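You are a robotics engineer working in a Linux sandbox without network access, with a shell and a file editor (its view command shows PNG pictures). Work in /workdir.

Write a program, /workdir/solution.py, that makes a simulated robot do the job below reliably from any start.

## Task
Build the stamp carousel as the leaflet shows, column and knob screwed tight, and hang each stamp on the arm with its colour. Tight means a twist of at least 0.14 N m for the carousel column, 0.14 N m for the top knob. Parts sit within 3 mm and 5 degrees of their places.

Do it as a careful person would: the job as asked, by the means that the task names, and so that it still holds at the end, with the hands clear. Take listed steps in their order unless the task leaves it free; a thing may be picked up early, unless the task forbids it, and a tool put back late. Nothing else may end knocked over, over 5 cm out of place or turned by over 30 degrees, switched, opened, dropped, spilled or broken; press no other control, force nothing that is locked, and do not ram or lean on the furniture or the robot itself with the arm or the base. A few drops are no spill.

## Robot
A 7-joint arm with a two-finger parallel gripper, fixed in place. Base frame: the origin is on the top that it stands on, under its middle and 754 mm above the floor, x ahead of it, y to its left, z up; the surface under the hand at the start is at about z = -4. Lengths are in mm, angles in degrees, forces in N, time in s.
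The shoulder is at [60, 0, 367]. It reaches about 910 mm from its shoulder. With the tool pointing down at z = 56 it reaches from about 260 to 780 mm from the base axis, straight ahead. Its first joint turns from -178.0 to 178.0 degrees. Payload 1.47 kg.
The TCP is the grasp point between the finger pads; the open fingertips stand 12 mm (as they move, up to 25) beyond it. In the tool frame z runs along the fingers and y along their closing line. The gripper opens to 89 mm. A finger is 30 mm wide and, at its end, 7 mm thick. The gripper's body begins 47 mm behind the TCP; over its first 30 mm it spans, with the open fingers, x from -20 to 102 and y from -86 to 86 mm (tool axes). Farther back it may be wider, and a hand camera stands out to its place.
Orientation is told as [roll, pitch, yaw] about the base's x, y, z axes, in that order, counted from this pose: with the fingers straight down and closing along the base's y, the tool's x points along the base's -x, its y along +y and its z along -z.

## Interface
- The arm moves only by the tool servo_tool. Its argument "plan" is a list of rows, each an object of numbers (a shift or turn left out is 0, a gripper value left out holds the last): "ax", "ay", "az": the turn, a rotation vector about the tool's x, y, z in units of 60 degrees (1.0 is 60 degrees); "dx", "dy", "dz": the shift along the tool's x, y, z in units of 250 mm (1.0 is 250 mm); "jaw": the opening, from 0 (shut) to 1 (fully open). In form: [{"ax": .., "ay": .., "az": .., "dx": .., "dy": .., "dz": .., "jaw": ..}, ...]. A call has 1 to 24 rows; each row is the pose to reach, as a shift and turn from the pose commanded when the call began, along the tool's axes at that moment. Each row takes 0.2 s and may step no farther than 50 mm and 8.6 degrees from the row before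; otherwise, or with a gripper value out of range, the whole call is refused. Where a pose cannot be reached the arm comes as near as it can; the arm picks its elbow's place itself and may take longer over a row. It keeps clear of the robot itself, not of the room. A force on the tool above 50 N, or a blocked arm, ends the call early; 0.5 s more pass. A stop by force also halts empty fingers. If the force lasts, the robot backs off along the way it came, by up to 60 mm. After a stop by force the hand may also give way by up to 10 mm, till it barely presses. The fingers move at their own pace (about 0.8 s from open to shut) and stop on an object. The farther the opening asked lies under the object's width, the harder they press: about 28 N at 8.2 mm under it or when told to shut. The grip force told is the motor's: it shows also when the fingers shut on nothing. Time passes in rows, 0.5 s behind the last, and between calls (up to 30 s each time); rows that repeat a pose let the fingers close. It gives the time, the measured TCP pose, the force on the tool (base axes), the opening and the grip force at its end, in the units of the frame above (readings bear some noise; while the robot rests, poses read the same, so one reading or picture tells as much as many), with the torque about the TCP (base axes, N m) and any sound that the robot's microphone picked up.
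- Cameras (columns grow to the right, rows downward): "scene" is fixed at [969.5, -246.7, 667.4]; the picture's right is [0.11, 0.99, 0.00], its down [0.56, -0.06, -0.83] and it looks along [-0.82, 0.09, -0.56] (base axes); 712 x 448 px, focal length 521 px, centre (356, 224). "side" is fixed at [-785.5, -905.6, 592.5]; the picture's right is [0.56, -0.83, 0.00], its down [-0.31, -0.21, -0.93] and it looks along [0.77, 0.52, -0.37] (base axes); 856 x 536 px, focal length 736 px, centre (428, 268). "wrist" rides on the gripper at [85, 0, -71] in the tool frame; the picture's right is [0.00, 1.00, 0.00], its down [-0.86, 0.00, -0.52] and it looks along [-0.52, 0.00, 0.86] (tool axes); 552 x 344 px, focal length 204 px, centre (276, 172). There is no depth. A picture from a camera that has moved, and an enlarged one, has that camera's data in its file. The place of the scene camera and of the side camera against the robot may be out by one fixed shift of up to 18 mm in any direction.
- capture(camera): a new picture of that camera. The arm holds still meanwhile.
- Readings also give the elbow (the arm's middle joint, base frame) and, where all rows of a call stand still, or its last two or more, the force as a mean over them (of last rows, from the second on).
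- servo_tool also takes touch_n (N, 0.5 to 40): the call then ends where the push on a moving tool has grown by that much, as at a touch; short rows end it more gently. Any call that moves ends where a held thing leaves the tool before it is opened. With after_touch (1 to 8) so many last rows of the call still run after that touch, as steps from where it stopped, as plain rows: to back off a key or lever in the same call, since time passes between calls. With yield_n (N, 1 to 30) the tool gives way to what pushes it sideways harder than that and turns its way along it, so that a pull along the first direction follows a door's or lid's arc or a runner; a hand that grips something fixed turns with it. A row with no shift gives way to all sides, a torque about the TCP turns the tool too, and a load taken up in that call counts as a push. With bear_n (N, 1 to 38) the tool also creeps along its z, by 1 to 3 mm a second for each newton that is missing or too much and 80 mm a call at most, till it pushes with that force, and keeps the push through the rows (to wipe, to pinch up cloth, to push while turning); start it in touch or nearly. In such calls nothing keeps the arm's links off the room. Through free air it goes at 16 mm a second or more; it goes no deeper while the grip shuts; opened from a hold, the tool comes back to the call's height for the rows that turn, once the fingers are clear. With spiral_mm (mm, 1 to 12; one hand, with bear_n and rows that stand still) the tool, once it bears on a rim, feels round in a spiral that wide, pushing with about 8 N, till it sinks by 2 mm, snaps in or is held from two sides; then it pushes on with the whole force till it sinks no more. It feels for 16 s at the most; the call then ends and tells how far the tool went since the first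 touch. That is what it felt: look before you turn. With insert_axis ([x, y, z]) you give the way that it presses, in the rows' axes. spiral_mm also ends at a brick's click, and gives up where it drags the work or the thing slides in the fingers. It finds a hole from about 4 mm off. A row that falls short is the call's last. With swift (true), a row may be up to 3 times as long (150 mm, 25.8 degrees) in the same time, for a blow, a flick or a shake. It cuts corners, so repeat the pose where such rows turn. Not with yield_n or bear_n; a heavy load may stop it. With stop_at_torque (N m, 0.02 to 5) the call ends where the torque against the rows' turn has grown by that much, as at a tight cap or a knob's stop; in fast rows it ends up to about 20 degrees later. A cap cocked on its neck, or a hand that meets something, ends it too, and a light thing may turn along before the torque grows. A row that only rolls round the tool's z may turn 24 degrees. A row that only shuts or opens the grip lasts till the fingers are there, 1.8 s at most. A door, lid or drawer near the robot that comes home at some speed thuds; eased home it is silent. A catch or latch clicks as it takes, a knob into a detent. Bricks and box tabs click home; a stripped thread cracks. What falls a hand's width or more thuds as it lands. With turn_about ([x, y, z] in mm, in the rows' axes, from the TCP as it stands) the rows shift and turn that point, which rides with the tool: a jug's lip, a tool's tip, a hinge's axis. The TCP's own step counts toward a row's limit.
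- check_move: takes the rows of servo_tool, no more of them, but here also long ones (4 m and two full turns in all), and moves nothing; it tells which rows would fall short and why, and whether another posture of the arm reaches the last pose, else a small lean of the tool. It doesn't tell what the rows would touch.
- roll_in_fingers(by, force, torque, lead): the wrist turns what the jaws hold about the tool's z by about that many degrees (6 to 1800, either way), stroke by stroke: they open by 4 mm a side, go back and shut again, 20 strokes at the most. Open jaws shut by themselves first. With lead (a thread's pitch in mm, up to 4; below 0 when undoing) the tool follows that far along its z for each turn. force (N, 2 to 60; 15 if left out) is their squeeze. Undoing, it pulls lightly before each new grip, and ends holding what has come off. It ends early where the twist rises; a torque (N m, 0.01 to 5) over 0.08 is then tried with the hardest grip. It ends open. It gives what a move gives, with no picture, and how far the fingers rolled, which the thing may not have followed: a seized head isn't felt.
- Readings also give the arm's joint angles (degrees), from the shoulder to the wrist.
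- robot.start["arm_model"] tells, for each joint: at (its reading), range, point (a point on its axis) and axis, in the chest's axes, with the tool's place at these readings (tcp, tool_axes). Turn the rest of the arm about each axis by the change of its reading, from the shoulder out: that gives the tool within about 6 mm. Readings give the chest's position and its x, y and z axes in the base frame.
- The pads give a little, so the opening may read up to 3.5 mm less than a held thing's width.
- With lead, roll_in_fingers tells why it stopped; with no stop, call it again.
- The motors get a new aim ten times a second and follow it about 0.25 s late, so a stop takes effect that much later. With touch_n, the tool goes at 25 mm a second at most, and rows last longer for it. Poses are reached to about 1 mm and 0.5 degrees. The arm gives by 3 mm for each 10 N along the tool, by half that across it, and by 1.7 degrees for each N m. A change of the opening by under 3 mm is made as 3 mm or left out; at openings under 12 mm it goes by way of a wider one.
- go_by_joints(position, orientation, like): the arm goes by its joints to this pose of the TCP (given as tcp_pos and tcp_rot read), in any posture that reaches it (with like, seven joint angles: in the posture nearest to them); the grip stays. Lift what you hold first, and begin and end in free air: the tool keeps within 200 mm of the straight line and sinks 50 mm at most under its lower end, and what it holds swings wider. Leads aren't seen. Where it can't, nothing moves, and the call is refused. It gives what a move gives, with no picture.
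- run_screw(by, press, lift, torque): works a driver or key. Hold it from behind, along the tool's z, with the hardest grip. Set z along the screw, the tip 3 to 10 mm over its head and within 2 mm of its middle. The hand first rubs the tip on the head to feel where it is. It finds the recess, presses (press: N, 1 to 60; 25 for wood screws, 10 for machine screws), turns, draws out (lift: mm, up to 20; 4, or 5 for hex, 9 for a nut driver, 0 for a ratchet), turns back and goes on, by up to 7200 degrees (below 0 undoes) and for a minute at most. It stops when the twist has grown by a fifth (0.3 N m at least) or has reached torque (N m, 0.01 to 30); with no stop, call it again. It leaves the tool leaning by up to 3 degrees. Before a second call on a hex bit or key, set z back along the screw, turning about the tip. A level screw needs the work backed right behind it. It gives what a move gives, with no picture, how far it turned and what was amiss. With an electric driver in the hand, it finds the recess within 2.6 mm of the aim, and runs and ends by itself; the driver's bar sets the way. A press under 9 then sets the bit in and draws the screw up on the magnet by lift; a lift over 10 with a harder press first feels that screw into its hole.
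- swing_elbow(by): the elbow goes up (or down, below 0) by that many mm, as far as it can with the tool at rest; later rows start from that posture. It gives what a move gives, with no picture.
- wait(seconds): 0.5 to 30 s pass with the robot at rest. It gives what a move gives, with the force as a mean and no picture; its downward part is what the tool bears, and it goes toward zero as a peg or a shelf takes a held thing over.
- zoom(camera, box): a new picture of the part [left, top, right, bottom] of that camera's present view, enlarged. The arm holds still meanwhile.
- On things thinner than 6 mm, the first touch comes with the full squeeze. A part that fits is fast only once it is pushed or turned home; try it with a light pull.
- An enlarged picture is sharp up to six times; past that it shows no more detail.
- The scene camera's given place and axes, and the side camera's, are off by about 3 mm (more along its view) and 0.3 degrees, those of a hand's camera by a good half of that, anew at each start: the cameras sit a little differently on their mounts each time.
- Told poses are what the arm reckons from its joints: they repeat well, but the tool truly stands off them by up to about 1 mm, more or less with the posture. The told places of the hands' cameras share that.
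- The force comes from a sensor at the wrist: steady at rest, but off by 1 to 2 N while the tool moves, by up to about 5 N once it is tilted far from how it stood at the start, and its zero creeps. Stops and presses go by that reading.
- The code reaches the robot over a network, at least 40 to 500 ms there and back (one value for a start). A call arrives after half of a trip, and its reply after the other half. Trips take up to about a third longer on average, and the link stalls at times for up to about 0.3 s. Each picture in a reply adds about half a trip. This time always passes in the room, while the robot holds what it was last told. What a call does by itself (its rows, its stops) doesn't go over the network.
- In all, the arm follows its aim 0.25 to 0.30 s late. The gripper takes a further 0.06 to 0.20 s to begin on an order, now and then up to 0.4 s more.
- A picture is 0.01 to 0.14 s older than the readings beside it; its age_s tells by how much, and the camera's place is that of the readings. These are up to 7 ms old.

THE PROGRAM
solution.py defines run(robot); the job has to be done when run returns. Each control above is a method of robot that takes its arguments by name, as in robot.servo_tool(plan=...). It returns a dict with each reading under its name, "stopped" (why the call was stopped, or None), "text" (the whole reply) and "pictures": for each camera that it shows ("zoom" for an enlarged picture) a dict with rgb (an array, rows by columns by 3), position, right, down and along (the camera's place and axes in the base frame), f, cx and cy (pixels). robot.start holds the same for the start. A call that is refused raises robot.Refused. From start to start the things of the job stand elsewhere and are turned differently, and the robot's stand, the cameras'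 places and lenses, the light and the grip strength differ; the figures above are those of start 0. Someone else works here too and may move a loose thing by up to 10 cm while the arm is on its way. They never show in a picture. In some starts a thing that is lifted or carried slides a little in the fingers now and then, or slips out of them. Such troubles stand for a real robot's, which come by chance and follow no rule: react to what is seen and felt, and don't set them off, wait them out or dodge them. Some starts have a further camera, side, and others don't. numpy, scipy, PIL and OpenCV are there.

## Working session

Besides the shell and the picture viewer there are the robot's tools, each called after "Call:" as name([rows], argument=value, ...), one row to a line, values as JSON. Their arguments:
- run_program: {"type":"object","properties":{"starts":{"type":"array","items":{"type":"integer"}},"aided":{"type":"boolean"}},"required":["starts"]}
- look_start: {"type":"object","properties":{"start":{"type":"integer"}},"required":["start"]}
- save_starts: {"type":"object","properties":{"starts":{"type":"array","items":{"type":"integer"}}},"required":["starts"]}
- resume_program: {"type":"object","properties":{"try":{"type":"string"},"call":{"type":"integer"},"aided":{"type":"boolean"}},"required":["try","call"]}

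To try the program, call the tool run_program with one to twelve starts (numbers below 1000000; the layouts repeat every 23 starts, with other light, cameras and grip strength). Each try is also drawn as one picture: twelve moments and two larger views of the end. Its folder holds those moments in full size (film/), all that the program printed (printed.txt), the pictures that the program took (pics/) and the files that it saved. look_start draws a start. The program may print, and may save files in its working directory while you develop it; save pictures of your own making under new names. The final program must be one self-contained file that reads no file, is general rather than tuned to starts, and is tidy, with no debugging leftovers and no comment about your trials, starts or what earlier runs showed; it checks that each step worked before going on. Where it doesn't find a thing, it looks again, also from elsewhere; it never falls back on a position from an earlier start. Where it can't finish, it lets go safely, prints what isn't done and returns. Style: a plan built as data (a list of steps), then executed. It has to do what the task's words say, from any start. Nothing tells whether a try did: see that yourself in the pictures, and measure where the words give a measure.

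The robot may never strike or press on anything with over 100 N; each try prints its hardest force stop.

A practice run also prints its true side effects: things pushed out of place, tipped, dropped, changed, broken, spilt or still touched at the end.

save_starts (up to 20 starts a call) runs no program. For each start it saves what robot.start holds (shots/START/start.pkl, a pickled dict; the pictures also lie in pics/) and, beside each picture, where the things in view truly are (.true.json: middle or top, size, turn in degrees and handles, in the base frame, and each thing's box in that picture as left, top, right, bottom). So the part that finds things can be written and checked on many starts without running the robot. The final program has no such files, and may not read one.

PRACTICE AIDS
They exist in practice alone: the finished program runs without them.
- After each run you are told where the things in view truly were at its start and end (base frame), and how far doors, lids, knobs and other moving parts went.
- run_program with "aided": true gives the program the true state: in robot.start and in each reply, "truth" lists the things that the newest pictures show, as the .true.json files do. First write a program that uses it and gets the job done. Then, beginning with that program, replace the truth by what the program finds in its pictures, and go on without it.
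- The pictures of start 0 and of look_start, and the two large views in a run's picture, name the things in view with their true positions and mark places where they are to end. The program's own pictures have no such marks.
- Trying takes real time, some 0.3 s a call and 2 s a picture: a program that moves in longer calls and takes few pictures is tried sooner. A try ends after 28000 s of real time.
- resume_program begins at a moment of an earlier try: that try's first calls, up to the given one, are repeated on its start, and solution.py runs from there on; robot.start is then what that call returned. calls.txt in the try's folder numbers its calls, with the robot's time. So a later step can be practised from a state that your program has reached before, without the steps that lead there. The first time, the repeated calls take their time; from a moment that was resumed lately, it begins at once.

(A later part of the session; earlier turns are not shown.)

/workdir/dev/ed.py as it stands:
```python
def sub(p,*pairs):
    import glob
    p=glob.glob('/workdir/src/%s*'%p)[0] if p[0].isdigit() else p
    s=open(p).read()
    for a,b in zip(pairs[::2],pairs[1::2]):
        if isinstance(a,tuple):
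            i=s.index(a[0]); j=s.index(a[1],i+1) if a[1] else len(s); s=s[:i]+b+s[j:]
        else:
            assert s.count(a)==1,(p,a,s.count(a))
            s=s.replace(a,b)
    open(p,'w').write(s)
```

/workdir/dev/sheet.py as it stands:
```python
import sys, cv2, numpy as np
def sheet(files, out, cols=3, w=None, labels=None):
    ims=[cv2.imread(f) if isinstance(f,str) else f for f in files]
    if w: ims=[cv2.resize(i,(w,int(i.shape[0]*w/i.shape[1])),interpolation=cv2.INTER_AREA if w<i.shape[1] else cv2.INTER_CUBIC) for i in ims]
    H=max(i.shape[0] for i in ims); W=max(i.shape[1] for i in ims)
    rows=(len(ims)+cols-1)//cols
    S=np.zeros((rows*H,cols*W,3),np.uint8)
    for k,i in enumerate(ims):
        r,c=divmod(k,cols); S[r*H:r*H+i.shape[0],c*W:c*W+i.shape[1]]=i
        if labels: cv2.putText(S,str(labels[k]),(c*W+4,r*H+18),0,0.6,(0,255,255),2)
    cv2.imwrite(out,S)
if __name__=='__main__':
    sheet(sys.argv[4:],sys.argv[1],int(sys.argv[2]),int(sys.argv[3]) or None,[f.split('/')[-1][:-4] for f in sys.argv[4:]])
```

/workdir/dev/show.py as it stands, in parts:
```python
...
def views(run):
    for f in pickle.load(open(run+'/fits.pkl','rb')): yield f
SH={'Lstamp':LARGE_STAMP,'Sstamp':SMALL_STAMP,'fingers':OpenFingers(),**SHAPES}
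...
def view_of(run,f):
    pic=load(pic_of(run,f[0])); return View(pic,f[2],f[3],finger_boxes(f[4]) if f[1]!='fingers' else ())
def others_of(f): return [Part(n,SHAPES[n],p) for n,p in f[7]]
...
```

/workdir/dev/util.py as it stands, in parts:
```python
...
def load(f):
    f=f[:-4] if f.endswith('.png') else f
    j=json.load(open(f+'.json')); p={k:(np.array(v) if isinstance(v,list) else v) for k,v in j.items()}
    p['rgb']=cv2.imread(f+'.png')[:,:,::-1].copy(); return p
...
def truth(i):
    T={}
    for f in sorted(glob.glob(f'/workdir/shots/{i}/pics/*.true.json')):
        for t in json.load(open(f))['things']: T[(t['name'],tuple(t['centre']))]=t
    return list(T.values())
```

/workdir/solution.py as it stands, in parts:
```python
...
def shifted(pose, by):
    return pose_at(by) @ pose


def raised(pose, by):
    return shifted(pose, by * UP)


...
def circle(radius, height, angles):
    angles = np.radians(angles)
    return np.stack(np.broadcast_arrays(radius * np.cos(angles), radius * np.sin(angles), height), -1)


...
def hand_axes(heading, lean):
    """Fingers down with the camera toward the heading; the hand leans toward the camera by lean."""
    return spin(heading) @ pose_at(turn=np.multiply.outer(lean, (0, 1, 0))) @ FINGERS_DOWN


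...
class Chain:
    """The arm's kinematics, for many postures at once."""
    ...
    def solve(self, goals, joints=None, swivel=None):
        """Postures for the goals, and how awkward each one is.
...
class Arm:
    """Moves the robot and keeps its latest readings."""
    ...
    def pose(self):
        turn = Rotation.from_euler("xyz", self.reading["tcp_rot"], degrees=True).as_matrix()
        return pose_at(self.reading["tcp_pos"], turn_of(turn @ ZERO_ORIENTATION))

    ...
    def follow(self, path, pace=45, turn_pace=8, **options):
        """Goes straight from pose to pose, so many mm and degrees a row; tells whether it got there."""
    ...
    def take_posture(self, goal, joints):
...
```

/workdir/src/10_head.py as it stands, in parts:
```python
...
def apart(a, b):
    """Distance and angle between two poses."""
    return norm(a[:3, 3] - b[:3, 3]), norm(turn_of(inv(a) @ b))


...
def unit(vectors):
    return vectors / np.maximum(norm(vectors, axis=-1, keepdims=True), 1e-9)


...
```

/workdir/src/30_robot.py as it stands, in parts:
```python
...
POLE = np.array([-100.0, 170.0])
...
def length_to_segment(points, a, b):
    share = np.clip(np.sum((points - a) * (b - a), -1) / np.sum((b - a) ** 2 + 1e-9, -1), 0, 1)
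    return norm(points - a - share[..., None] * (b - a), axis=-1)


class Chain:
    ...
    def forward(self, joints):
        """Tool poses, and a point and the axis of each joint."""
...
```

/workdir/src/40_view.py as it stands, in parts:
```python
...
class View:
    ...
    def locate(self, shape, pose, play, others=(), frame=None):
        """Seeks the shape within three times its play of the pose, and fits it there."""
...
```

```bash
cd /workdir && grep -h "check " runs/021_start2/log.txt runs/021_start16/log.txt | cut -c1-420 | head -8; ./tb 021_start2 14 2 1 200; echo; ./tb 021_start16 10 45 1 200
```

```text
 622   #362 check would fall short: row 3 (row 3: the arm would meet the robot's body; short by 34.0 mm and 0.0 degrees; another posture of the arm reaches the last pose)
 633   #365 check would fall short: row 3 (row 3: the arm would meet the robot's body; short by 35.0 mm and 0.0 degrees; another posture of the arm reaches the last pose)
 643   #368 check would fall short: row 3 (row 3: the arm would meet the robot's body; short by 34.0 mm and 0.0 degrees; another posture of the arm reaches the last pose)
 653   #371 check would fall short: row 3 (row 3: the arm would meet the robot's body; short by 34.0 mm and 0.0 degrees; another posture of the arm reaches the last pose)
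 664   #374 check would fall short: row 3 (row 3: the arm would meet the robot's body; short by 34.0 mm and 0.0 degrees; another posture of the arm reaches the last pose)
 673   #377 check would fall short: row 3 (row 3: the arm would meet the robot's body; short by 32.0 mm and 0.0 degrees; another posture of the arm reaches the last pose)
 326   #91 check would fall short: row 9, 10, 11 (row 9: the arm would meet the robot's body; short by 0.0 mm and 17.0 degrees; another posture of the arm reaches the last pose)
#352 [269.1,-99.6,221.2] F [0.5,-0.1,0.2] gap 24.1 [-5,-46,-24,170,-21,55,57] {'touch_n': 6} 
#353 [269.1,-99.6,221.2] F [0.45,-0.22,0.19] gap 38.0 [-5,-46,-24,170,-21,55,57] 
#354 [269.4,-99.9,286.2] F [0.4,-0.3,0.3] gap 38.0 [-4,-53,-20,162,-17,69,56] 
fit #355 small wheel q 0.85 [269.6 -99.2 184.3] tilt 0.1 yaw -161.0 E [0.6 0.8 -2.7] tt 0 ty -161.0
fit #356 small wheel q 0.85 [269.6 -99.2 184.1] tilt 0.2 yaw -161.0 E [0.6 0.8 -2.9] tt 0 ty -161.0
STATE 10 call 356
STEP screw on knob
route knob cost 10.4 lean 10 [84. -17. -1. 132. 10. 70. 65.]
#357 [403.8,-163.2,347.8] F [0.6,-0.1,0.3] gap 38.0 [3,-20,-25,132,-9,67,53] 
#358 [403.6,-163.1,347.8] F [0.47,-0.15,0.31] gap 88.8 [3,-20,-25,132,-9,67,53] 
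#359 go_by t 535.4 [378.0,193.1,347.4] F [0.4,-0.3,0.3] gap 88.8 [45,-19,-14,132,0,68,59] 
#360 go_by t 537.7 [69.8,368.2,342.1] F [0.6,-0.2,0.3] gap 88.8 [81,-17,2,132,10,70,64] 
fit #361 knob q 0.87 [57.7 285.4 -3.2] tilt 0.1 yaw 0.0 E [0.7 0.4 -0.7] tt 0
#362 check would fall short: row 3 (row 3: the arm would meet the robot's body; short by 34.0 mm and 0.0 degrees; another posture of the arm reaches the last pose)
TROUBLE the arm would fall short on its route
STEP screw on knob
route knob cost 10.5 lean 10 [53. -19. 27. 131. 19. 72. 57.]

#82 [382.4,-199.8,495.1] F [0.07,0.09,0.18] gap 88.8 [5,-21,-28,107,-10,91,18] 
#83 go_by t 155.5 [358.8,-180.2,532.7] F [0.1,-0.1,0.2] gap 88.8 [-48,-27,10,109,7,92,4] 
#84 go_by t 157.6 [382.8,-200.8,466.4] F [0.1,0.0,0.2] gap 88.8 [-94,-30,45,112,21,90,-7] 
fit #85 foot q 0.98 [235.6 -108. -10.6] tilt 0.1 yaw 0.0 E [0.6 1. -2.6] tt 0
fit #86 large wheel q 0.94 [252.7 114.8 -12.4] tilt 0.1 yaw -65.1 E [0.7 1.8 -4.4] tt 0 ty -65.0
fit #87 small wheel q 0.91 [343.2 -269.3 -12.6] tilt 0.1 yaw -2.8 E [2.2 0.7 -4.6] tt 0 ty -3.0
fit #88 Sstamp q 0.80 [142.4 -306.9 -15.5] tilt 0.1 yaw 0.5 E [0.3 0. -7. ] tt 0
fit #89 Sstamp q 0.77 [399.9 -78.2 -13.3] tilt 0.1 yaw -0.1 E [0.9 1.7 -4.8] tt 0
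fit #90 Sstamp q 0.84 [231. -295. -7.1] tilt 0.0 yaw 0.3 E [4. 1. 1.4] tt 0
#91 check would fall short: row 9,10,11 (row 9: the arm would meet the robot's body; short by 0.0 mm and 17.0 degrees; another posture of the arm reaches the last pose)
TROUBLE the arm would fall short on its route
STEP tighten column
route column cost 5.5 lean -0 [-98. -33. 48. 111. 24. 92. -40.]
#92 go_by t 165.1 [382.6,-201.0,466.4] F [0.1,0.1,0.2] gap 88.8 [-97,-32,47,112,23,91,-39] 
fit #93 foot q 0.97 [236. -108.1 -10.7] tilt 0.2 yaw -0.0 E [1. 0.9 -2.7] tt 0
fit #94 large wheel q 0.94 [252.8 114.8 -12.4] tilt 0.1 yaw -65.1 E [0.8 1.8 -4.4] tt 0 ty -65.0
fit #95 small wheel q 0.93 [343.5 -269.3 -12.9] tilt 0.1 yaw -2.8 E [2.5 0.7 -4.9] tt 0 ty -3.0
fit #96 Sstamp q 0.86 [143.9 -306.8 -13.4] tilt 0.1 yaw 0.5 E [1.9 0.2 -4.9] tt 0
fit #97 Sstamp q 0.86 [399.2 -76.2 -20.9] tilt 0.1 yaw -0.0 E [0.1 3.7 -12.4] tt 0
fit #98 Sstamp q 0.90 [231.3 -294.6 -7.3] tilt 0.1 yaw 0.1 E [4.3 1.4 1.2] tt 0
#100 [382.6,-200.9,466.4] F [-0.08,0.25,0.06] gap 24.0 [-97,-32,47,112,23,91,-39] 
#101 [232.1,-108.5,232.9] F [0.0,0.0,0.6] gap 24.0 [-73,-69,43,171,41,76,-52] 
fit #102 column q 0.82 [234.3 -108.6 13.7] tilt 0.2 yaw -0.0 E [-0.4 0.3 -2.1] tt 0
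#103 [234.2,-108.9,218.0] F [0.0,0.0,0.1] gap 24.0 [-72,-66,46,172,44,72,-51] {'touch_n': 8} {'out of reach,approached as far as the arm can': "row 5 (row 5: the arm would meet the robot's body; short
TROUBLE the arm fell short of its goal
STEP tighten column
route column cost 5.7 lean -0 [-98. -33. 48. 111. 24. 92. -70.]
#104 [383.3,-200.2,467.7] F [0.4,0.5,0.1] gap 24.0 [-97,-32,47,112,23,91,-40] 
#105 [382.8,-200.0,467.4] F [0.04,0.04,0.07] gap 88.8 [-97,-32,47,112,23,91,-40] 
#106 go_by t 184.6 [382.1,-201.2,466.7] F [0.2,0.0,0.3] gap 88.8 [-96,-31,47,112,22,91,-69] 
fit #107 foot q 0.98 [236. -108. -10.4] tilt 0.2 yaw -0.0 E [1. 1. -2.4] tt 0
fit #108 large wheel q 0.94 [252.8 114.9 -12.3] tilt 0.1 yaw -65.1 E [0.8 1.8 -4.3] tt 0 ty -65.0
fit #109 small wheel q 0.95 [343.4 -269.4 -13.4] tilt 0.1 yaw -2.8 E [2.4 0.6 -5.4] tt 0 ty -3.0
fit #110 Sstamp q 0.88 [146.1 -305.8 -9.9] tilt 0.0 yaw 0.7 E [4.1 1.2 -1.4] tt 0
fit #111 Sstamp q 0.89 [399.3 -76.9 -19.9] tilt 0.2 yaw -0.0 E [0.2 3. -11.4] tt 0
fit #112 Sstamp q 0.89 [231.4 -294.1 -7.3] tilt 0.1 yaw 0.1 E [4.4 1.9 1.2] tt 0
examine Lstamp [140. -311. -9.]
fit #114 Lstamp q 0.49 [144.2 -306.5 -12.6] tilt 0.1 yaw 1.7 E [2.2 0.5 -4.1] tt 0
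fit #114 Sstamp q 0.86 [145.1 -306.3 -11.4] tilt 0.0 yaw 0.0 E [3.1 0.7 -2.9] tt 0
ENTER True ['orange stamp']
route column cost 5.7 lean -0 [-98. -33. 48. 111. 24. 92. -70.]
#115 go_by t 192.9 [382.2,-201.2,466.6] F [0.0,-0.1,0.4] gap 88.8 [-96,-31,46,112,22,91,-69] 
fit #116 foot q 0.98 [236. -108. -10.4] tilt 0.2 yaw -0.0 E [1. 1. -2.4] tt 0
fit #117 large wheel q 0.94 [252.9 114.8 -12.3] tilt 0.1 yaw -65.1 E [0.9 1.8 -4.3] tt 0 ty -65.0
fit #118 small wheel q 0.95 [343.4 -269.4 -13.4] tilt 0.1 yaw -2.8 E [2.4 0.6 -5.4] tt 0 ty -3.0
fit #119 Sstamp q 0.80 [145.2 -306.1 -11.3] tilt 0.1 yaw 0.0 E [3.2 0.8 -2.8] tt 0
fit #120 Sstamp q 0.82 [400. -78. -13.2] tilt 0.2 yaw -0.0 E [1. 1.8 -4.7] tt 0
fit #121 Sstamp q 0.91 [231.5 -294. -7.1] tilt 0.1 yaw 0.1 E [4.5 1.9 1.4] tt 0
#123 [382.2,-201.2,466.6] F [0.16,-0.02,0.26] gap 24.0 [-96,-31,46,112,22,91,-69] 
#124 [232.4,-108.6,232.8] F [0.3,0.2,0.2] gap 24.0 [-73,-69,43,171,41,75,-81] 
fit #125 column q 0.82 [234.3 -109.4 13.3] tilt 0.1 yaw 0.0 E [-0.5 -0.3 -2.5] tt 0
#126 [234.4,-110.0,217.1] F [0.0,0.3,0.1] gap 24.0 [-72,-66,46,172,43,72,-81] {'touch_n': 8} {'out of reach,approached as far as the arm can': "row 6 (row 6: the arm would meet the robot's body; short
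TROUBLE the arm fell short of its goal
STEP tighten column
route column cost 5.8 lean -0 [-98. -33. 48. 111. 24. 92. -100.]
#127 [383.2,-199.3,467.5] F [0.0,0.0,0.2] gap 24.0 [-96,-32,47,112,23,91,-69] 
```

```bash
cd /workdir && cat dev/v.py dev/util.py; python - <<'E'
import pickle
st=pickle.load(open('shots/16/start.pkl','rb'))
print(st['arm_model'])
E
cd dev; python - <<'E'
from util import truth
import numpy as np
for i in range(23):
    T=truth(i)
    f=[t for t in T if 'foot' in t['name']][0]; k=[t for t in T if 'knob' in t['name']]
    c=np.array(f['centre']); 
    print(i,'foot',c.round(),'r',round(np.hypot(c[0]-60,c[1])),'knob',k and (np.round(k[0]['centre']),k[0].get('tilt')))
E
```

```text
import sys,glob,pickle,time
sys.path.insert(0,'/workdir/dev')
from sheet import sheet
import numpy as np
np.set_printoptions(precision=2,suppress=True,linewidth=170)
exec(compile(''.join(open(f).read() for f in sorted(glob.glob('/workdir/src/*.py'))),'sol','exec'))
RUNS={int(f.split('start')[1].split('/')[0]):f for f in sorted(glob.glob('/workdir/runs/011_start*/views.pkl'))}
def data(i):
    out,tr,st=pickle.load(open(RUNS[i],'rb'))
    class R: start=st
    mount=inv(Arm(R).pose)@camera_pose(st['pictures']['wrist'])
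    return out,tr,st,mount
def shape_of(t):
    n=t['name']
    if 'stamp' in n: return LARGE_STAMP if t['size'][0]>30 else SMALL_STAMP
    for k in SHAPES:
        if k in n: return SHAPES[k]
def pose_of(t):
    return pose_at(t['centre'][:2]+[t['foot_top_z'][0]],t['yaw']*UP)
def draw(view,shape,pose,s=None,others=(),up=1,crop=None):
    im=cv2.resize(view.image.astype(np.uint8)[:,:,::-1],None,fx=up,fy=up,interpolation=cv2.INTER_CUBIC).copy()
    _,px,n,sh=view.edges(shape,pose,others,2)
    for p in px: cv2.circle(im,tuple(((p+.5)*up-.5).round().astype(int).tolist()),0 if up<2 else 1,(0,0,255),-1)
    if s is not None and s.pixels is not None:
        for p in s.pixels: cv2.circle(im,tuple(((p+.5)*up-.5).round().astype(int).tolist()),0 if up<2 else 1,(0,255,0),-1)
    if crop and len(px):
        lo=np.maximum((px.min(0)-crop)*up,0).astype(int); hi=((px.max(0)+crop)*up).astype(int); im=im[lo[1]:hi[1],lo[0]:hi[0]]
    return im
import json,cv2,numpy as np,glob,pickle
from sheet import sheet
def load(f):
    f=f[:-4] if f.endswith('.png') else f
    j=json.load(open(f+'.json')); p={k:(np.array(v) if isinstance(v,list) else v) for k,v in j.items()}
    p['rgb']=cv2.imread(f+'.png')[:,:,::-1].copy(); return p
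def proj(p,P):
    d=np.asarray(P,float)-p['position']; z=d@p['along']
    return np.stack([p['cx']+p['f']*(d@p['right'])/z,p['cy']+p['f']*(d@p['down'])/z],-1)
def back(p,uv,z):
    d=p['along']+p['right']*(uv[0]-p['cx'])/p['f']+p['down']*(uv[1]-p['cy'])/p['f']
    return p['position']+d*(z-p['position'][2])/d[2]
def rect(p,O,U,V,ur,vr,s,grid=10,gamma=0.7):
    u=np.arange(ur[0],ur[1],1/s); v=np.arange(vr[1],vr[0],-1/s)
    P=np.array(O,float)+u[None,:,None]*np.array(U,float)+v[:,None,None]*np.array(V,float)
    m=(proj(p,P)-0.5).astype(np.float32)
    im=cv2.remap(p['rgb'],m[...,0],m[...,1],cv2.INTER_CUBIC)[:,:,::-1]
    im=(255*(im/255.)**gamma).astype(np.uint8).copy(); o=im.copy()
    if grid:
        for g in range(int(np.ceil(ur[0]/grid))*grid,int(ur[1]),grid):
            x=int(round((g-ur[0])*s)); cv2.line(o,(x,0),(x,len(v)),(0,255,255),1)
        for g in range(int(np.ceil(vr[0]/grid))*grid,int(vr[1]),grid):
            y=int(round((vr[1]-g)*s)); cv2.line(o,(0,y),(len(u),y),(0,255,255),1)
        im=cv2.addWeighted(im,.72,o,.28,0)
        for g in range(int(np.ceil(ur[0]/grid))*grid,int(ur[1]),grid):
            cv2.putText(im,str(g),(int((g-ur[0])*s)+1,10),0,.35,(0,0,255),1)
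        for g in range(int(np.ceil(vr[0]/grid))*grid,int(vr[1]),grid):
            cv2.putText(im,str(g),(0,int((vr[1]-g)*s)-1),0,.35,(0,0,255),1)
    return im
def vrect(p,O,ur,vr,s,grid=10,**k):
    d=np.array(O,float)-p['position']; d[2]=0; d/=np.linalg.norm(d)
    return rect(p,O,[d[1],-d[0],0],[0,0,1],ur,vr,s,grid,**k)
def truth(i):
    T={}
    for f in sorted(glob.glob(f'/workdir/shots/{i}/pics/*.true.json')):
        for t in json.load(open(f))['things']: T[(t['name'],tuple(t['centre']))]=t
    return list(T.values())
{'at': [75.82, -29.7, -67.87, 132.91, -30.94, 62.94, -153.82], 'range': [[-175.0, 175.0], [-116.0, 118.0], [-175.0, 175.0], [-3.0, 181.0], [-175.0, 175.0], [-95.0, 178.0], [-175.0, 175.0]], 'point': [[60.0, 0.0, 0.0], [60.0, 0.0, 0.0], [24.4, -140.7, 254.6], [75.8, -136.0, 264.3], [394.2, -23.8, 167.8], [394.2, -23.8, 167.8], [462.4, 9.8, 70.8]], 'axis': [[0.0, 0.0, 1.0], [-0.9695, 0.2449, 0.0], [-0.1214, -0.4803, 0.8687], [-0.1681, 0.8724, 0.4589], [0.7992, 0.3931, -0.4547], [-0.4408, 0.8976, 0.0013], [-0.0004, 0.0012, -1.0]], 'slides': [False, False, False, False, False, False, False], 'tcp': [462.4, 10.0, -79.0], 'tool_axes': [[-1.0, 0.0004, 0.0004], [0.0004, 1.0, 0.0012], [-0.0004, 0.0012, -1.0]]}
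0 foot [ 224. -161.   10.] r 230 knob (array([304., 281.,   7.]), 0)
1 foot [ 230. -197.   13.] r 260 knob (array([353., 254.,   9.]), 0)
2 foot [269. -98.  12.] r 231 knob (array([ 57., 285.,   8.]), 0)
3 foot [ 229. -193.   14.] r 257 knob (array([303., 258.,  10.]), 0)
4 foot [ 277. -259.   13.] r 338 knob (array([278., 153.,   9.]), 0)
5 foot [440. -70.   8.] r 386 knob (array([813., 108.,   5.]), 0)
6 foot [ 293. -125.    5.] r 264 knob (array([295., 360.,   2.]), 0)
7 foot [298. -76.   5.] r 250 knob (array([114., 306.,   2.]), 0)
8 foot [330. 111.  10.] r 292 knob (array([130., 474.,   7.]), 0)
9 foot [ 436. -194.   13.] r 423 knob (array([308., 201.,  10.]), 0)
10 foot [240. -23.   5.] r 181 knob (array([318., 435.,   2.]), 0)
11 foot [ 203. -202.    4.] r 247 knob (array([288., 214.,   7.]), 35)
12 foot [ 224. -160.    9.] r 229 knob (array([258., 253.,   6.]), 0)
13 foot [ 264. -231.   12.] r 308 knob (array([362., 178.,   8.]), 0)
14 foot [274. -86.  13.] r 231 knob (array([348., 314.,  16.]), 37)
15 foot [341.   2.  12.] r 281 knob (array([276., 438.,   8.]), 0)
16 foot [ 234. -108.    6.] r 205 knob (array([237., 324.,   2.]), 0)
17 foot [ 225. -223.    5.] r 277 knob (array([477.,  84.,  14.]), 0)
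18 foot [261. -84.  14.] r 218 knob (array([218., 341.,  10.]), 0)
19 foot [ 301. -177.    8.] r 299 knob (array([244., 232.,   4.]), 0)
20 foot [311. -25.   8.] r 252 knob (array([281., 395.,   4.]), 0)
21 foot [ 209. -215.   13.] r 262 knob (array([249., 212.,   9.]), 0)
22 foot [259. -29.   7.] r 201 knob (array([286., 380.,   3.]), 0)
```

```bash
cd /workdir && ls runs/021_start16/film | head -30; python - <<'E'
import cv2,glob
a=cv2.imread('start0/pics/000_side.png'); b=cv2.imread('start0/pics/000_scene.png')
a=cv2.resize(a[0:400,200:600],None,fx=1.5,fy=1.5); b=cv2.resize(b[0:300,250:550],None,fx=2,fy=2)
cv2.imwrite('dev/a.png',cv2.hconcat([a,b]))
E
```

```text
00_0s.png
01_24s.png
02_60s.png
03_116s.png
04_147s.png
05_206s.png
06_262s.png
07_367s.png
08_455s.png
09_566s.png
10_784s.png
11_839s.png
```

View /workdir/dev/a.png

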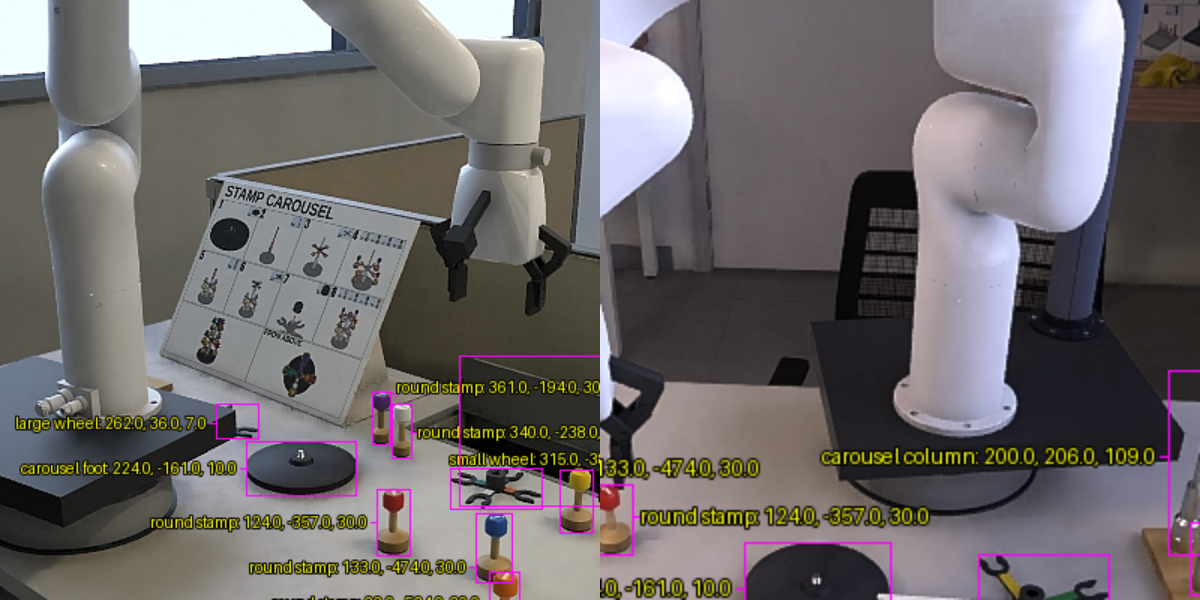

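```bash
cd /workdir && cat src/10* src/20* src/30* | grep -v '#DEV' > solution.py && cat >> solution.py <<'E'
import pickle
def run(robot):
    arm=Arm(robot); ch=Chain(robot.start); out=[]
    arm.follow([raised(arm.pose,200)])
    def at(az,r,z): return shifted(hand_axes(az,0),np.array([60,0,0])+circle(r,z,az))
    for az in (-60,-45,-32,-18,0,25):
        for sw in (-80,-60,-40,-20,0,20,40,60):
            g=at(az,380,460); j,c=ch.solve(g[None],swivel=np.array([sw]))
            if not arm.take_posture(g,j[0]): print('no',az,sw); continue
            for z in (290,205):
                if not arm.follow([at(az,290,z)]): out.append((az,sw,z,290,arm.joints,arm.reading['text'])); continue
                for r in range(270,120,-20):
                    ok=arm.follow([at(az,r,z)],pace=5)
                    out.append((az,sw,z,norm(arm.pose[:2,3]-(60,0)),arm.joints,'' if ok else arm.reading['text']))
                    if not ok: break
                arm.follow([at(az,290,z)])
            arm.follow([g])
            pickle.dump(out,open('body.pkl','wb'))
E
cp solution.py dev/exp9.py
```

```text
(no output)
```

Call:
run_program(starts=[16], aided=true)

```text
start 16: the program ran to its end; ended at 1966 s after 1010 calls; force stops 0; side effects: none; picture: runs/022_start16/film.png
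truly, at the start (base frame, mm): carousel foot middle [234.0, -108.0, 6.0], turned -74.0 degrees; spacer tube middle [264.0, 269.0, 40.0], turned -88.0 degrees; round stamp middle [42.0, -236.0, 25.0], turned 29.0 degrees; round stamp middle [390.0, -456.0, 25.0], turned -122.0 degrees; round stamp middle [9.0, -374.0, 25.0], turned -114.0 degrees; round stamp middle [281.0, -506.0, 25.0], turned 157.0 degrees; large wheel middle [252.0, 113.0, 3.0], turned -65.0 degrees; round stamp middle [142.0, -307.0, 25.0], turned 74.0 degrees; round stamp middle [399.0, -80.0, 25.0], turned 5.0 degrees; round stamp middle [287.0, -370.0, 25.0], turned 0.0 degrees; round stamp middle [227.0, -296.0, 25.0], turned -103.0 degrees; small wheel middle [341.0, -270.0, 3.0], turned -3.0 degrees; carousel column middle [204.0, 267.0, 104.0], turned -88.0 degrees; top knob middle [237.0, 324.0, 2.0], turned 83.0 degrees; leaflet middle [501.0, 167.0, 124.0], turned -88.0 degrees; neighbouring cable flap middle [581.0, -309.0, 31.0], turned to 96.6 degrees (shut 0.0, open 105.0)
truly, at the end (base frame, mm): carousel foot middle [234.0, -108.0, 6.0], turned -74.0 degrees; spacer tube middle [264.0, 269.0, 40.0], turned -88.0 degrees; round stamp middle [42.0, -236.0, 25.0], turned 29.0 degrees; round stamp middle [390.0, -456.0, 25.0], turned -122.0 degrees; round stamp middle [9.0, -374.0, 25.0], turned -114.0 degrees; round stamp middle [281.0, -506.0, 25.0], turned 157.0 degrees; large wheel middle [252.0, 113.0, 3.0], turned -65.0 degrees; round stamp middle [142.0, -307.0, 25.0], turned 74.0 degrees; round stamp middle [399.0, -80.0, 25.0], turned 5.0 degrees; round stamp middle [287.0, -370.0, 25.0], turned 0.0 degrees; round stamp middle [227.0, -296.0, 25.0], turned -103.0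 degrees; small wheel middle [341.0, -270.0, 3.0], turned -3.0 degrees; carousel column middle [204.0, 267.0, 104.0], turned -88.0 degrees; top knob middle [237.0, 324.0, 2.0], turned 83.0 degrees; leaflet middle [501.0, 167.0, 124.0], turned -88.0 degrees
truly, parts that move: neighbouring cable flap turns from 0 (shut) to 105 (open) degrees: 96.6 at the start, 96.6 to 96.6 on the way, 96.6 at the end
```

```bash
cd /workdir/dev && cat > k3.py <<'E'
from v import *
import re
st=pickle.load(open('/workdir/shots/0/start.pkl','rb')); ch=Chain(st)
D=pickle.load(open('/workdir/runs/022_start16/body.pkl','rb'))
def segseg(a,b,c,d):
    return np.min([length_to_segment(a+t*(b-a),c,d) for t in np.linspace(0,1,9)],0)
def feat(J):
    T,p,a=ch.forward(J); e,w,f=p[:,3],p[:,4],p[:,6]; s=ch.shoulder; h=e+30*(unit(w-e)-a[:,3])
    tcp=T[:,:3,3]; sh=s+90*a[:,1]
    return np.c_[length_to_segment(POLE,s[:2],h[:,:2]),length_to_segment(POLE,s[:2],e[:,:2]),norm(w-s,axis=1),norm(w-sh,axis=1),length_to_segment(sh,f-97*a[:,6],f+90*a[:,6]),length_to_segment(s,f-97*a[:,6],f+90*a[:,6])]
if __name__=='__main__':
  for az,sw,z,r,j,t in D:
    if t and z==205:
        m=re.search(r'row \d+: ([^;)]*)',t)
        print(az,sw,z,'r%.0f'%r,j[:6].round().astype(int),feat(j[None])[0].astype(int),m and m[1][-12:])
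E
python k3.py
```

```text
-60 -80 205 r134 [ -13 -116  -55  181  -54  115] [176 158 133 209 209 134] the shoulder
-60 -60 205 r135 [ -13 -116  -55  181  -54  115] [176 158 133 210 210 134] the shoulder
-60 -40 205 r135 [ -12 -116  -55  181  -55  115] [176 159 133 210 210 135] the shoulder
-60 -20 205 r134 [ -12 -116  -55  181  -54  115] [177 159 134 210 210 134] the shoulder
-60 0 205 r176 [-78 -67  26 181  26  66] [119 138 135 129 171 175] robot's body
-60 20 205 r178 [-79 -66  26 180  26  66] [122 141 138 130 172 178] robot's body
-60 40 205 r179 [-79 -66  26 180  27  65] [122 141 137 129 171 178] robot's body
-60 60 205 r178 [-79 -66  27 180  27  66] [124 143 139 130 171 178] robot's body
-45 -80 205 r133 [   3 -116  -55  181  -54  116] [210 198 133 209 209 133] the shoulder
-45 -60 205 r134 [   2 -116  -55  181  -54  115] [210 198 134 210 210 134] the shoulder
-45 -40 205 r135 [   3 -116  -55  181  -55  115] [211 199 134 211 211 135] the shoulder
-45 -20 205 r134 [   2 -116  -55  181  -54  115] [210 198 133 209 210 134] the shoulder
-45 0 205 r134 [   2 -115  -55  181  -54  115] [210 198 133 210 210 135] the shoulder
-45 20 205 r203 [-76 -59  38 175  37  63] [128 140 163 131 175 203] robot's body
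-45 40 205 r201 [-75 -60  38 176  37  63] [124 137 161 130 174 200] robot's body
-45 60 205 r201 [-75 -60  38 176  36  63] [125 137 162 130 175 201] robot's body
-32 -80 205 r134 [  15 -116  -55  181  -54  115] [227 220 133 210 209 134] the shoulder
-32 -60 205 r134 [  16 -116  -55  181  -54  115] [227 220 133 209 209 134] the shoulder
-32 -40 205 r134 [  16 -116  -55  181  -54  115] [227 221 133 210 210 134] the shoulder
-32 -20 205 r135 [  16 -116  -55  181  -54  115] [227 220 134 210 210 135] the shoulder
-32 0 205 r135 [  15 -116  -55  181  -54  115] [227 220 133 210 210 135] the shoulder
-32 20 205 r134 [  15 -116  -55  181  -54  115] [227 220 133 210 210 134] the shoulder
-32 40 205 r219 [-74 -60  50 171  46  66] [135 139 183 130 172 219] robot's body
-32 60 205 r220 [-72 -58  48 172  44  64] [127 133 181 132 175 219] robot's body
-18 -80 205 r135 [  29 -116  -55  181  -54  115] [233 232 134 211 211 135] the shoulder
-18 -60 205 r135 [  30 -116  -55  181  -55  115] [233 232 132 209 209 134] the shoulder
-18 -40 205 r134 [  29 -116  -55  181  -54  115] [233 232 133 210 210 134] the shoulder
-18 -20 205 r135 [  30 -116  -55  181  -54  115] [233 232 133 209 210 134] the shoulder
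-18 0 205 r135 [  30 -116  -55  181  -55  115] [233 232 133 210 210 135] the shoulder
-18 20 205 r134 [  29 -116  -55  181  -54  115] [233 232 133 209 209 134] the shoulder
-18 40 205 r226 [-68 -65  57 169  53  72] [121 121 196 131 167 226] robot's body
-18 60 205 r227 [-67 -64  56 169  52  70] [116 116 193 131 168 226] robot's body
0 -80 205 r134 [  48 -116  -55  181  -54  115] [233 233 133 209 209 134] the shoulder
0 -40 205 r135 [  48 -116  -55  181  -55  115] [233 233 133 210 210 135] the shoulder
0 -20 205 r134 [  48 -116  -55  181  -54  115] [233 233 134 211 211 135] the shoulder
0 0 205 r134 [  48 -116  -55  181  -55  115] [233 233 133 209 210 134] the shoulder
0 40 205 r136 [  48 -116  -55  181  -55  115] [233 233 133 210 211 135] the shoulder
0 60 205 r135 [  47 -116  -55  181  -54  115] [233 233 132 208 209 134] the shoulder
25 -80 205 r133 [  72 -116  -55  181  -54  116] [233 233 132 209 208 133] the shoulder
25 -60 205 r134 [  73 -116  -55  181  -54  115] [233 233 133 209 209 134] the shoulder
25 -40 205 r134 [  73 -115  -55  181  -54  115] [233 233 134 210 210 135] the shoulder
25 -20 205 r135 [  73 -116  -55  181  -54  115] [233 233 134 210 210 135] the shoulder
25 20 205 r134 [  72 -116  -55  181  -54  115] [233 233 132 208 209 133] the shoulder
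```

```bash
cd /workdir/dev && python - <<'E'
from k3 import *
for az,sw,z,r,j,t in D:
    if t and z==290 and sw in(-40,0,40) and az<0:
        m=re.search(r'row \d+: ([^;)]*)',t)
        print(az,sw,z,'r%.0f'%r,j[:6].round().astype(int),feat(j[None])[0].astype(int),m and m[1][-12:])
print()
for az,sw,z,r,j,t in D:
    if (az,sw,z) in ((-45,0,205),(-32,-20,205),(-32,-40,205)): print(az,sw,z,'r%.0f'%r,j[:6].round().astype(int),feat(j[None])[0].astype(int))
J=np.array([d[4] for d in D]); F=feat(J); seen=set()
for i in np.argsort(F[:,1]):
    k=tuple(J[i,:3]//8)
    if k in seen: continue
    seen.add(k); print(J[i,:4].astype(int),F[i,:2].astype(int))
    if len(seen)>14: break
E
```

```text
-45 40 290 r184 [-76 -71  25 167  24  83] [113 130 207 188 158 184] robot's body
-32 40 290 r146 [-70 -88  26 170  27  97] [ 95 111 192 173 113 145] robot's body
-18 40 290 r271 [-56 -47  34 156  26  68] [ 98  79 264 227 227 270] robot's body

-45 0 205 r271 [ 30 -91 -70 159 -72  98] [233 233 249 335 357 270]
-45 0 205 r250 [ 27 -92 -69 162 -70  99] [233 231 231 316 336 249]
-45 0 205 r230 [ 22 -94 -67 166 -68  99] [232 228 212 297 314 229]
-45 0 205 r210 [ 18 -97 -65 169 -66 101] [229 224 194 277 292 209]
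-45 0 205 r190 [ 14 -99 -62 173 -64 102] [225 218 176 258 270 189]
-45 0 205 r170 [   6 -101  -59  177  -60  102] [215 205 156 236 246 169]
-45 0 205 r150 [  -1 -103  -54  180  -54  103] [202 189 137 213 221 149]
-45 0 205 r134 [   2 -115  -55  181  -54  115] [210 198 133 210 210 135]
-32 -40 205 r270 [-11 -31 -24 166 -17  45] [211 176 213 263 313 269]
-32 -40 205 r250 [-13 -37 -23 169 -18  47] [196 160 195 244 292 249]
-32 -40 205 r230 [-15 -43 -22 172 -19  50] [182 146 178 227 271 229]
-32 -40 205 r210 [-15 -50 -21 176 -20  55] [171 140 161 210 250 209]
-32 -40 205 r190 [-17 -59 -20 179 -20  60] [159 130 144 193 229 189]
-32 -40 205 r170 [-11 -71 -29 181 -30  70] [174 152 133 191 218 170]
-32 -40 205 r150 [  6 -96 -49 181 -49  95] [214 203 134 207 218 150]
-32 -40 205 r134 [  16 -116  -55  181  -54  115] [227 221 133 210 210 134]
-32 -20 205 r270 [-15 -31 -19 166 -14  44] [203 166 212 256 307 269]
-32 -20 205 r250 [-16 -36 -20 169 -16  47] [189 153 195 240 288 249]
-32 -20 205 r230 [-17 -43 -19 173 -16  50] [174 138 177 222 267 229]
-32 -20 205 r210 [-18 -49 -17 176 -16  54] [161 127 161 206 247 210]
-32 -20 205 r190 [-20 -57 -17 179 -16  59] [149 119 145 190 227 191]
-32 -20 205 r170 [-11 -72 -31 181 -31  71] [176 156 133 193 219 169]
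-32 -20 205 r150 [  7 -97 -50 181 -50  96] [215 204 133 207 217 149]
-32 -20 205 r135 [  16 -116  -55  181  -54  115] [227 220 134 210 210 135]
[-55 -47  33 155] [97 78]
[-48 -40  15 156] [115  83]
[-40 -41 -18 156] [124  87]
[-43 -39  -2 157] [124  88]
[-58 -39  -1 157] [111  93]
[-28 -39   9 157] [140  98]
[-18 -46  16 159] [135 100]
[-31 -39  -1 157] [142 100]
[-17 -52  15 162] [131 101]
[-22 -44   4 159] [141 101]
[-61 -41  15 156] [117 102]
[-17 -46  15 159] [138 103]
[-23 -79 -16 170] [130 104]
[-24 -45  -7 159] [146 105]
[-21 -85  -7 172] [130 105]
```

```bash
cd /workdir && python - <<'E'
import glob,re,numpy as np
for f in sorted(glob.glob('runs/02[01]*/log.txt')):
    o=[]
    for l in open(f):
        m=re.search(r'HOLD (.*?) \[(.*?)\] turn \[(.*?)\] q (\S+)',l)
        if m:
            d=np.array(m[2].split(),float); t=np.array(m[3].split(),float)
            if np.linalg.norm(d)>3.5 or np.linalg.norm(t)>3: o.append('%s %s %s'%(m[1],d.round(0),t.round(0)))
    print(f[5:17],o)
E
./tb 021_start9 22 8 1 150; grep -h -i "slid\|slip" runs/02*/printed.txt | sort | uniq -c
```

```text
020_start0/l []
020_start1/l ['knob [-1. -0.  0.] [ 0. -4. -0.]']
020_start2/l []
020_start3/l []
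020_start4/l []
020_start5/l []
020_start7/l ['knob [-1. -0. -0.] [ 0. -3.  0.]']
020_start8/l ['green stamp [3. 0. 3.] [-0. -0. -0.]', 'knob [1. 0. 0.] [-0. -3. -0.]', 'teal stamp [ 3. -0. -2.] [ 0. -0. -0.]']
021_start10/ ['teal stamp [ 4. -0. -1.] [ 1. -0. -0.]']
021_start11/ []
021_start14/ []
021_start16/ ['knob [-1. -0.  0.] [ 0. -4. -0.]']
021_start17/ ['spacer [-3. -0.  2.] [-0. -1. -0.]']
021_start2/l ['small wheel [-0. -0. -0.] [-0.  0.  4.]']
021_start22/ ['spacer [-2. -0.  4.] [ 0.  3. -0.]']
021_start3/l ['small wheel [ 1. -0. -1.] [-0. -0.  4.]']
021_start4/l ['teal stamp [ 3. -0. -4.] [  0. -19.   0.]']
021_start9/l []
fit #227 large wheel q 0.82 [436.5 -192.7 92.8] tilt 1.1 yaw 16.3 E [0.5 1.1 -2.2] tt 3 ty 16.0
fit #228 Lstamp q 0.82 [455. -254.5 47.8] tilt 0.5 yaw -73.7 E [-0.1 0.2 -1.7] tt 1
HUNG yellow stamp [0.55 0.54 -2.36] [16.3 18. ]
STATE 5 call 228
STEP hang green stamp
route green stamp cost 8.3 lean -40 [-37. 11. 2. 110. 9. 19. -13.]
#229 [454.0,-254.4,392.3] F [-0.7,0.3,0.8] gap 36.3 [-22,-2,-11,108,0,74,9] 
#230 [454.1,-254.5,392.7] F [-0.79,0.44,0.97] gap 88.4 [-22,-2,-11,108,0,74,9] 
#231 go_by t 536.3 [599.9,-377.0,393.8] F [-1.2,0.6,0.8] gap 88.4 [-36,11,1,109,10,20,-13] 
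fit #232 small wheel q 0.92 [675.1 -297.6 -3.1] tilt 0.2 yaw 42.4 E [3.1 0.4 -2.1] tt 0 ty 42.0
fit #233 Lstamp q 0.88 [660.8 -445.5 -5.1] tilt 0.1 yaw 0.0 E [2.7 -0.5 -4.6] tt 0
fit #234 Lstamp q 0.81 [741.7 -479.7 -13.3] tilt 0.1 yaw -0.0 E [5.6 -1.7 -12.8] tt 0
fit #235 Sstamp q 0.94 [585.7 -422.6 -4.3] tilt 0.2 yaw 0.0 E [1.7 0.6 -3.8] tt 0
fit #236 Sstamp q 0.85 [730.9 -409.2 -1.9] tilt 0.2 yaw 0.0 E [2.7 -0.2 -1.4] tt 0
#238 [599.8,-376.8,393.7] F [-1.08,0.37,0.8] gap 37.2 [-36,11,1,110,10,20,-13] 
#239 [731.4,-474.8,139.6] F [-1.0,0.4,0.7] gap 37.2 [-37,67,2,62,9,11,-14] 
fit #240 Lstamp q 0.99 [738.3 -477.6 -2.9] tilt 0.1 yaw -0.0 E [2.3 0.4 -2.4] tt 0
#241 [731.7,-474.8,76.6] F [-0.7,0.0,1.2] gap 37.2 [-37,77,4,54,8,10,-15] {'touch_n': 6} 
fit #242 Lstamp q 0.95 [738.3 -477.5 -3.7] tilt 0.2 yaw -0.0 E [2.2 0.5 -3.2] tt 0
#243 [731.6,-474.8,76.1] F [-1.07,0.33,1.1] gap 22.9 [-37,77,4,54,8,10,-15] 
#244 [730.9,-474.2,136.2] F [-0.9,0.4,0.5] gap 22.9 [-37,67,3,62,9,12,-15] 
#245 [718.0,-463.9,338.8] F [-1.0,0.3,1.1] gap 0.0 [-36,45,0,68,8,28,-11] STOP row 7: the held thing left the tool; the commanded pose is now the meas
TROUBLE the green stamp slipped out of the fingers
STEP hang green stamp
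#246 [599.1,-377.2,393.9] F [-0.8,0.6,1.1] gap 0.0 [-36,11,1,110,10,19,-13] 
#247 [599.1,-377.6,393.2] F [-0.93,0.53,0.9] gap 88.8 [-36,11,1,110,10,20,-13] 
#248 go_by t 560.3 [501.3,-311.0,440.3] F [-0.1,-0.2,1.4] gap 88.8 [-34,-4,-1,109,0,54,0] 
examine Lstamp [725. -468. -1.]
fit #250 Lstamp q 0.05 [737.7 -444.6 -0.2] tilt 0.0 yaw -0.0 E [9.7 -35.6 0.3] tt 0
fit #250 Sstamp q 0.02 [732.9 -434.3 -1.8] tilt 0.0 yaw -0.0 E [4.9 -25.3 -1.3] tt 0
examine Lstamp [408. -128. -1.]
      1 Not done: hang the green stamp; hang the blue stamp; hang the red stamp; slide on the spacer; slide on the small wheel; screw on the knob; tighten the knob; hang the white stamp; hang the teal stamp; hang the purple stamp; hang the orange stamp; inspect the carousel
      1 Not done: slide on the spacer; slide on the small wheel; screw on the knob; tighten the knob; hang the white stamp; hang the teal stamp; hang the purple stamp; hang the orange stamp; inspect the carousel
      1 hang green stamp - the green stamp slipped out of the fingers
      6 slide on spacer - the column does not show in its place
      4 slide_on ['small wheel'] the column does not show in its place
```

```bash
cd /workdir/dev && python - <<'E'
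from ed import sub
sub('20','''ways = np.c_[(self.heights - points[:, 2:]) / rise, nearest]''','''ways = np.c_[(self.heights - points[:, 2:]) / rise, np.maximum(nearest, 1.5)]''')
sub('40','''.mean(0) * share ** 0.25''','''.mean(0) * len(points) ** 0.3''',
'''        sighting.quality = np.sum(abs(sighting.misses(self, sighting.pose)) < 2 * tolerance) / len(points)
''','''        sighting.hits = np.sum(abs(sighting.misses(self, sighting.pose)) < 2 * tolerance)
        sighting.quality = sighting.hits / len(points)
''',
'''    tool: np.ndarray = None

    def misses''','''    hits: int = 0
    tool: np.ndarray = None

    def misses''',
'''far if far.quality > near.quality + 0.05 else near''','''far if far.quality > near.quality + 0.05 and far.hits > near.hits else near''')
E
cat > re.py.tmp <<'E'
from show import *
from multiprocessing import Pool
def job(run):
    out=[]
    for f in views(run):
        if f[1]=='fingers' or not SEL(f): continue
        v=view_of(run,f); s=v.locate(SH[f[1]],f[5],f[6],others_of(f),f[8])
        d,a=apart(s.pose,f[9])
        if (d>2 or a>2 or abs(s.quality-f[10])>.12) and max(s.quality,f[10])>.5: out.append('%s #%d %s q %.2f>%.2f d %.1f a %.1f'%(run[-10:],f[0],f[1],f[10],s.quality,d,a))
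    return out
SEL=eval('lambda f:'+sys.argv[2])
with Pool(2) as p:
    for o in p.map(job,sorted(glob.glob('/workdir/runs/%s*'%sys.argv[1]))):
        for l in o: print(l)
E
mv re.py.tmp refit.py; OMP_NUM_THREADS=1 timeout 550 python refit.py 021 "f[8] is not None or (f[1]=='column' and any(o[0]=='spacer' and norm((o[1]-f[5])[:2,3])<9 for o in f[7]))" | head -40
```

```text
21_start10 #550 Sstamp q 0.81>0.94 d 0.2 a 0.1
21_start11 #293 Lstamp q 0.84>0.97 d 0.2 a 0.0
21_start11 #329 column q 0.65>0.87 d 0.2 a 0.0
21_start11 #544 Sstamp q 0.79>0.94 d 0.2 a 0.1
21_start11 #596 Sstamp q 0.80>0.94 d 0.1 a 0.1
21_start11 #622 Sstamp q 0.80>0.95 d 0.1 a 0.1
21_start14 #197 Lstamp q 0.78>0.92 d 0.3 a 0.0
21_start14 #229 Lstamp q 0.84>0.96 d 0.3 a 0.0
21_start14 #333 column q 0.49>0.67 d 0.0 a 0.0
21_start14 #337 column q 0.48>0.66 d 0.0 a 0.0
21_start14 #339 column q 0.46>0.67 d 0.0 a 0.0
21_start14 #341 column q 0.43>0.56 d 0.1 a 0.0
21_start16 #291 Lstamp q 0.82>0.95 d 0.3 a 0.0
21_start17 #245 Lstamp q 0.81>0.93 d 0.2 a 0.0
21_start22 #263 Lstamp q 0.79>0.93 d 0.3 a 0.1
21_start22 #548 Sstamp q 0.77>0.89 d 0.2 a 0.1
21_start22 #576 Sstamp q 0.82>0.96 d 0.4 a 0.3
021_start3 #274 Lstamp q 0.80>0.94 d 0.2 a 0.0
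021_start3 #555 Sstamp q 0.79>0.94 d 0.3 a 0.1
021_start4 #519 Sstamp q 0.97>0.97 d 17.8 a 18.6
021_start9 #221 Lstamp q 0.84>0.99 d 0.3 a 0.0
```

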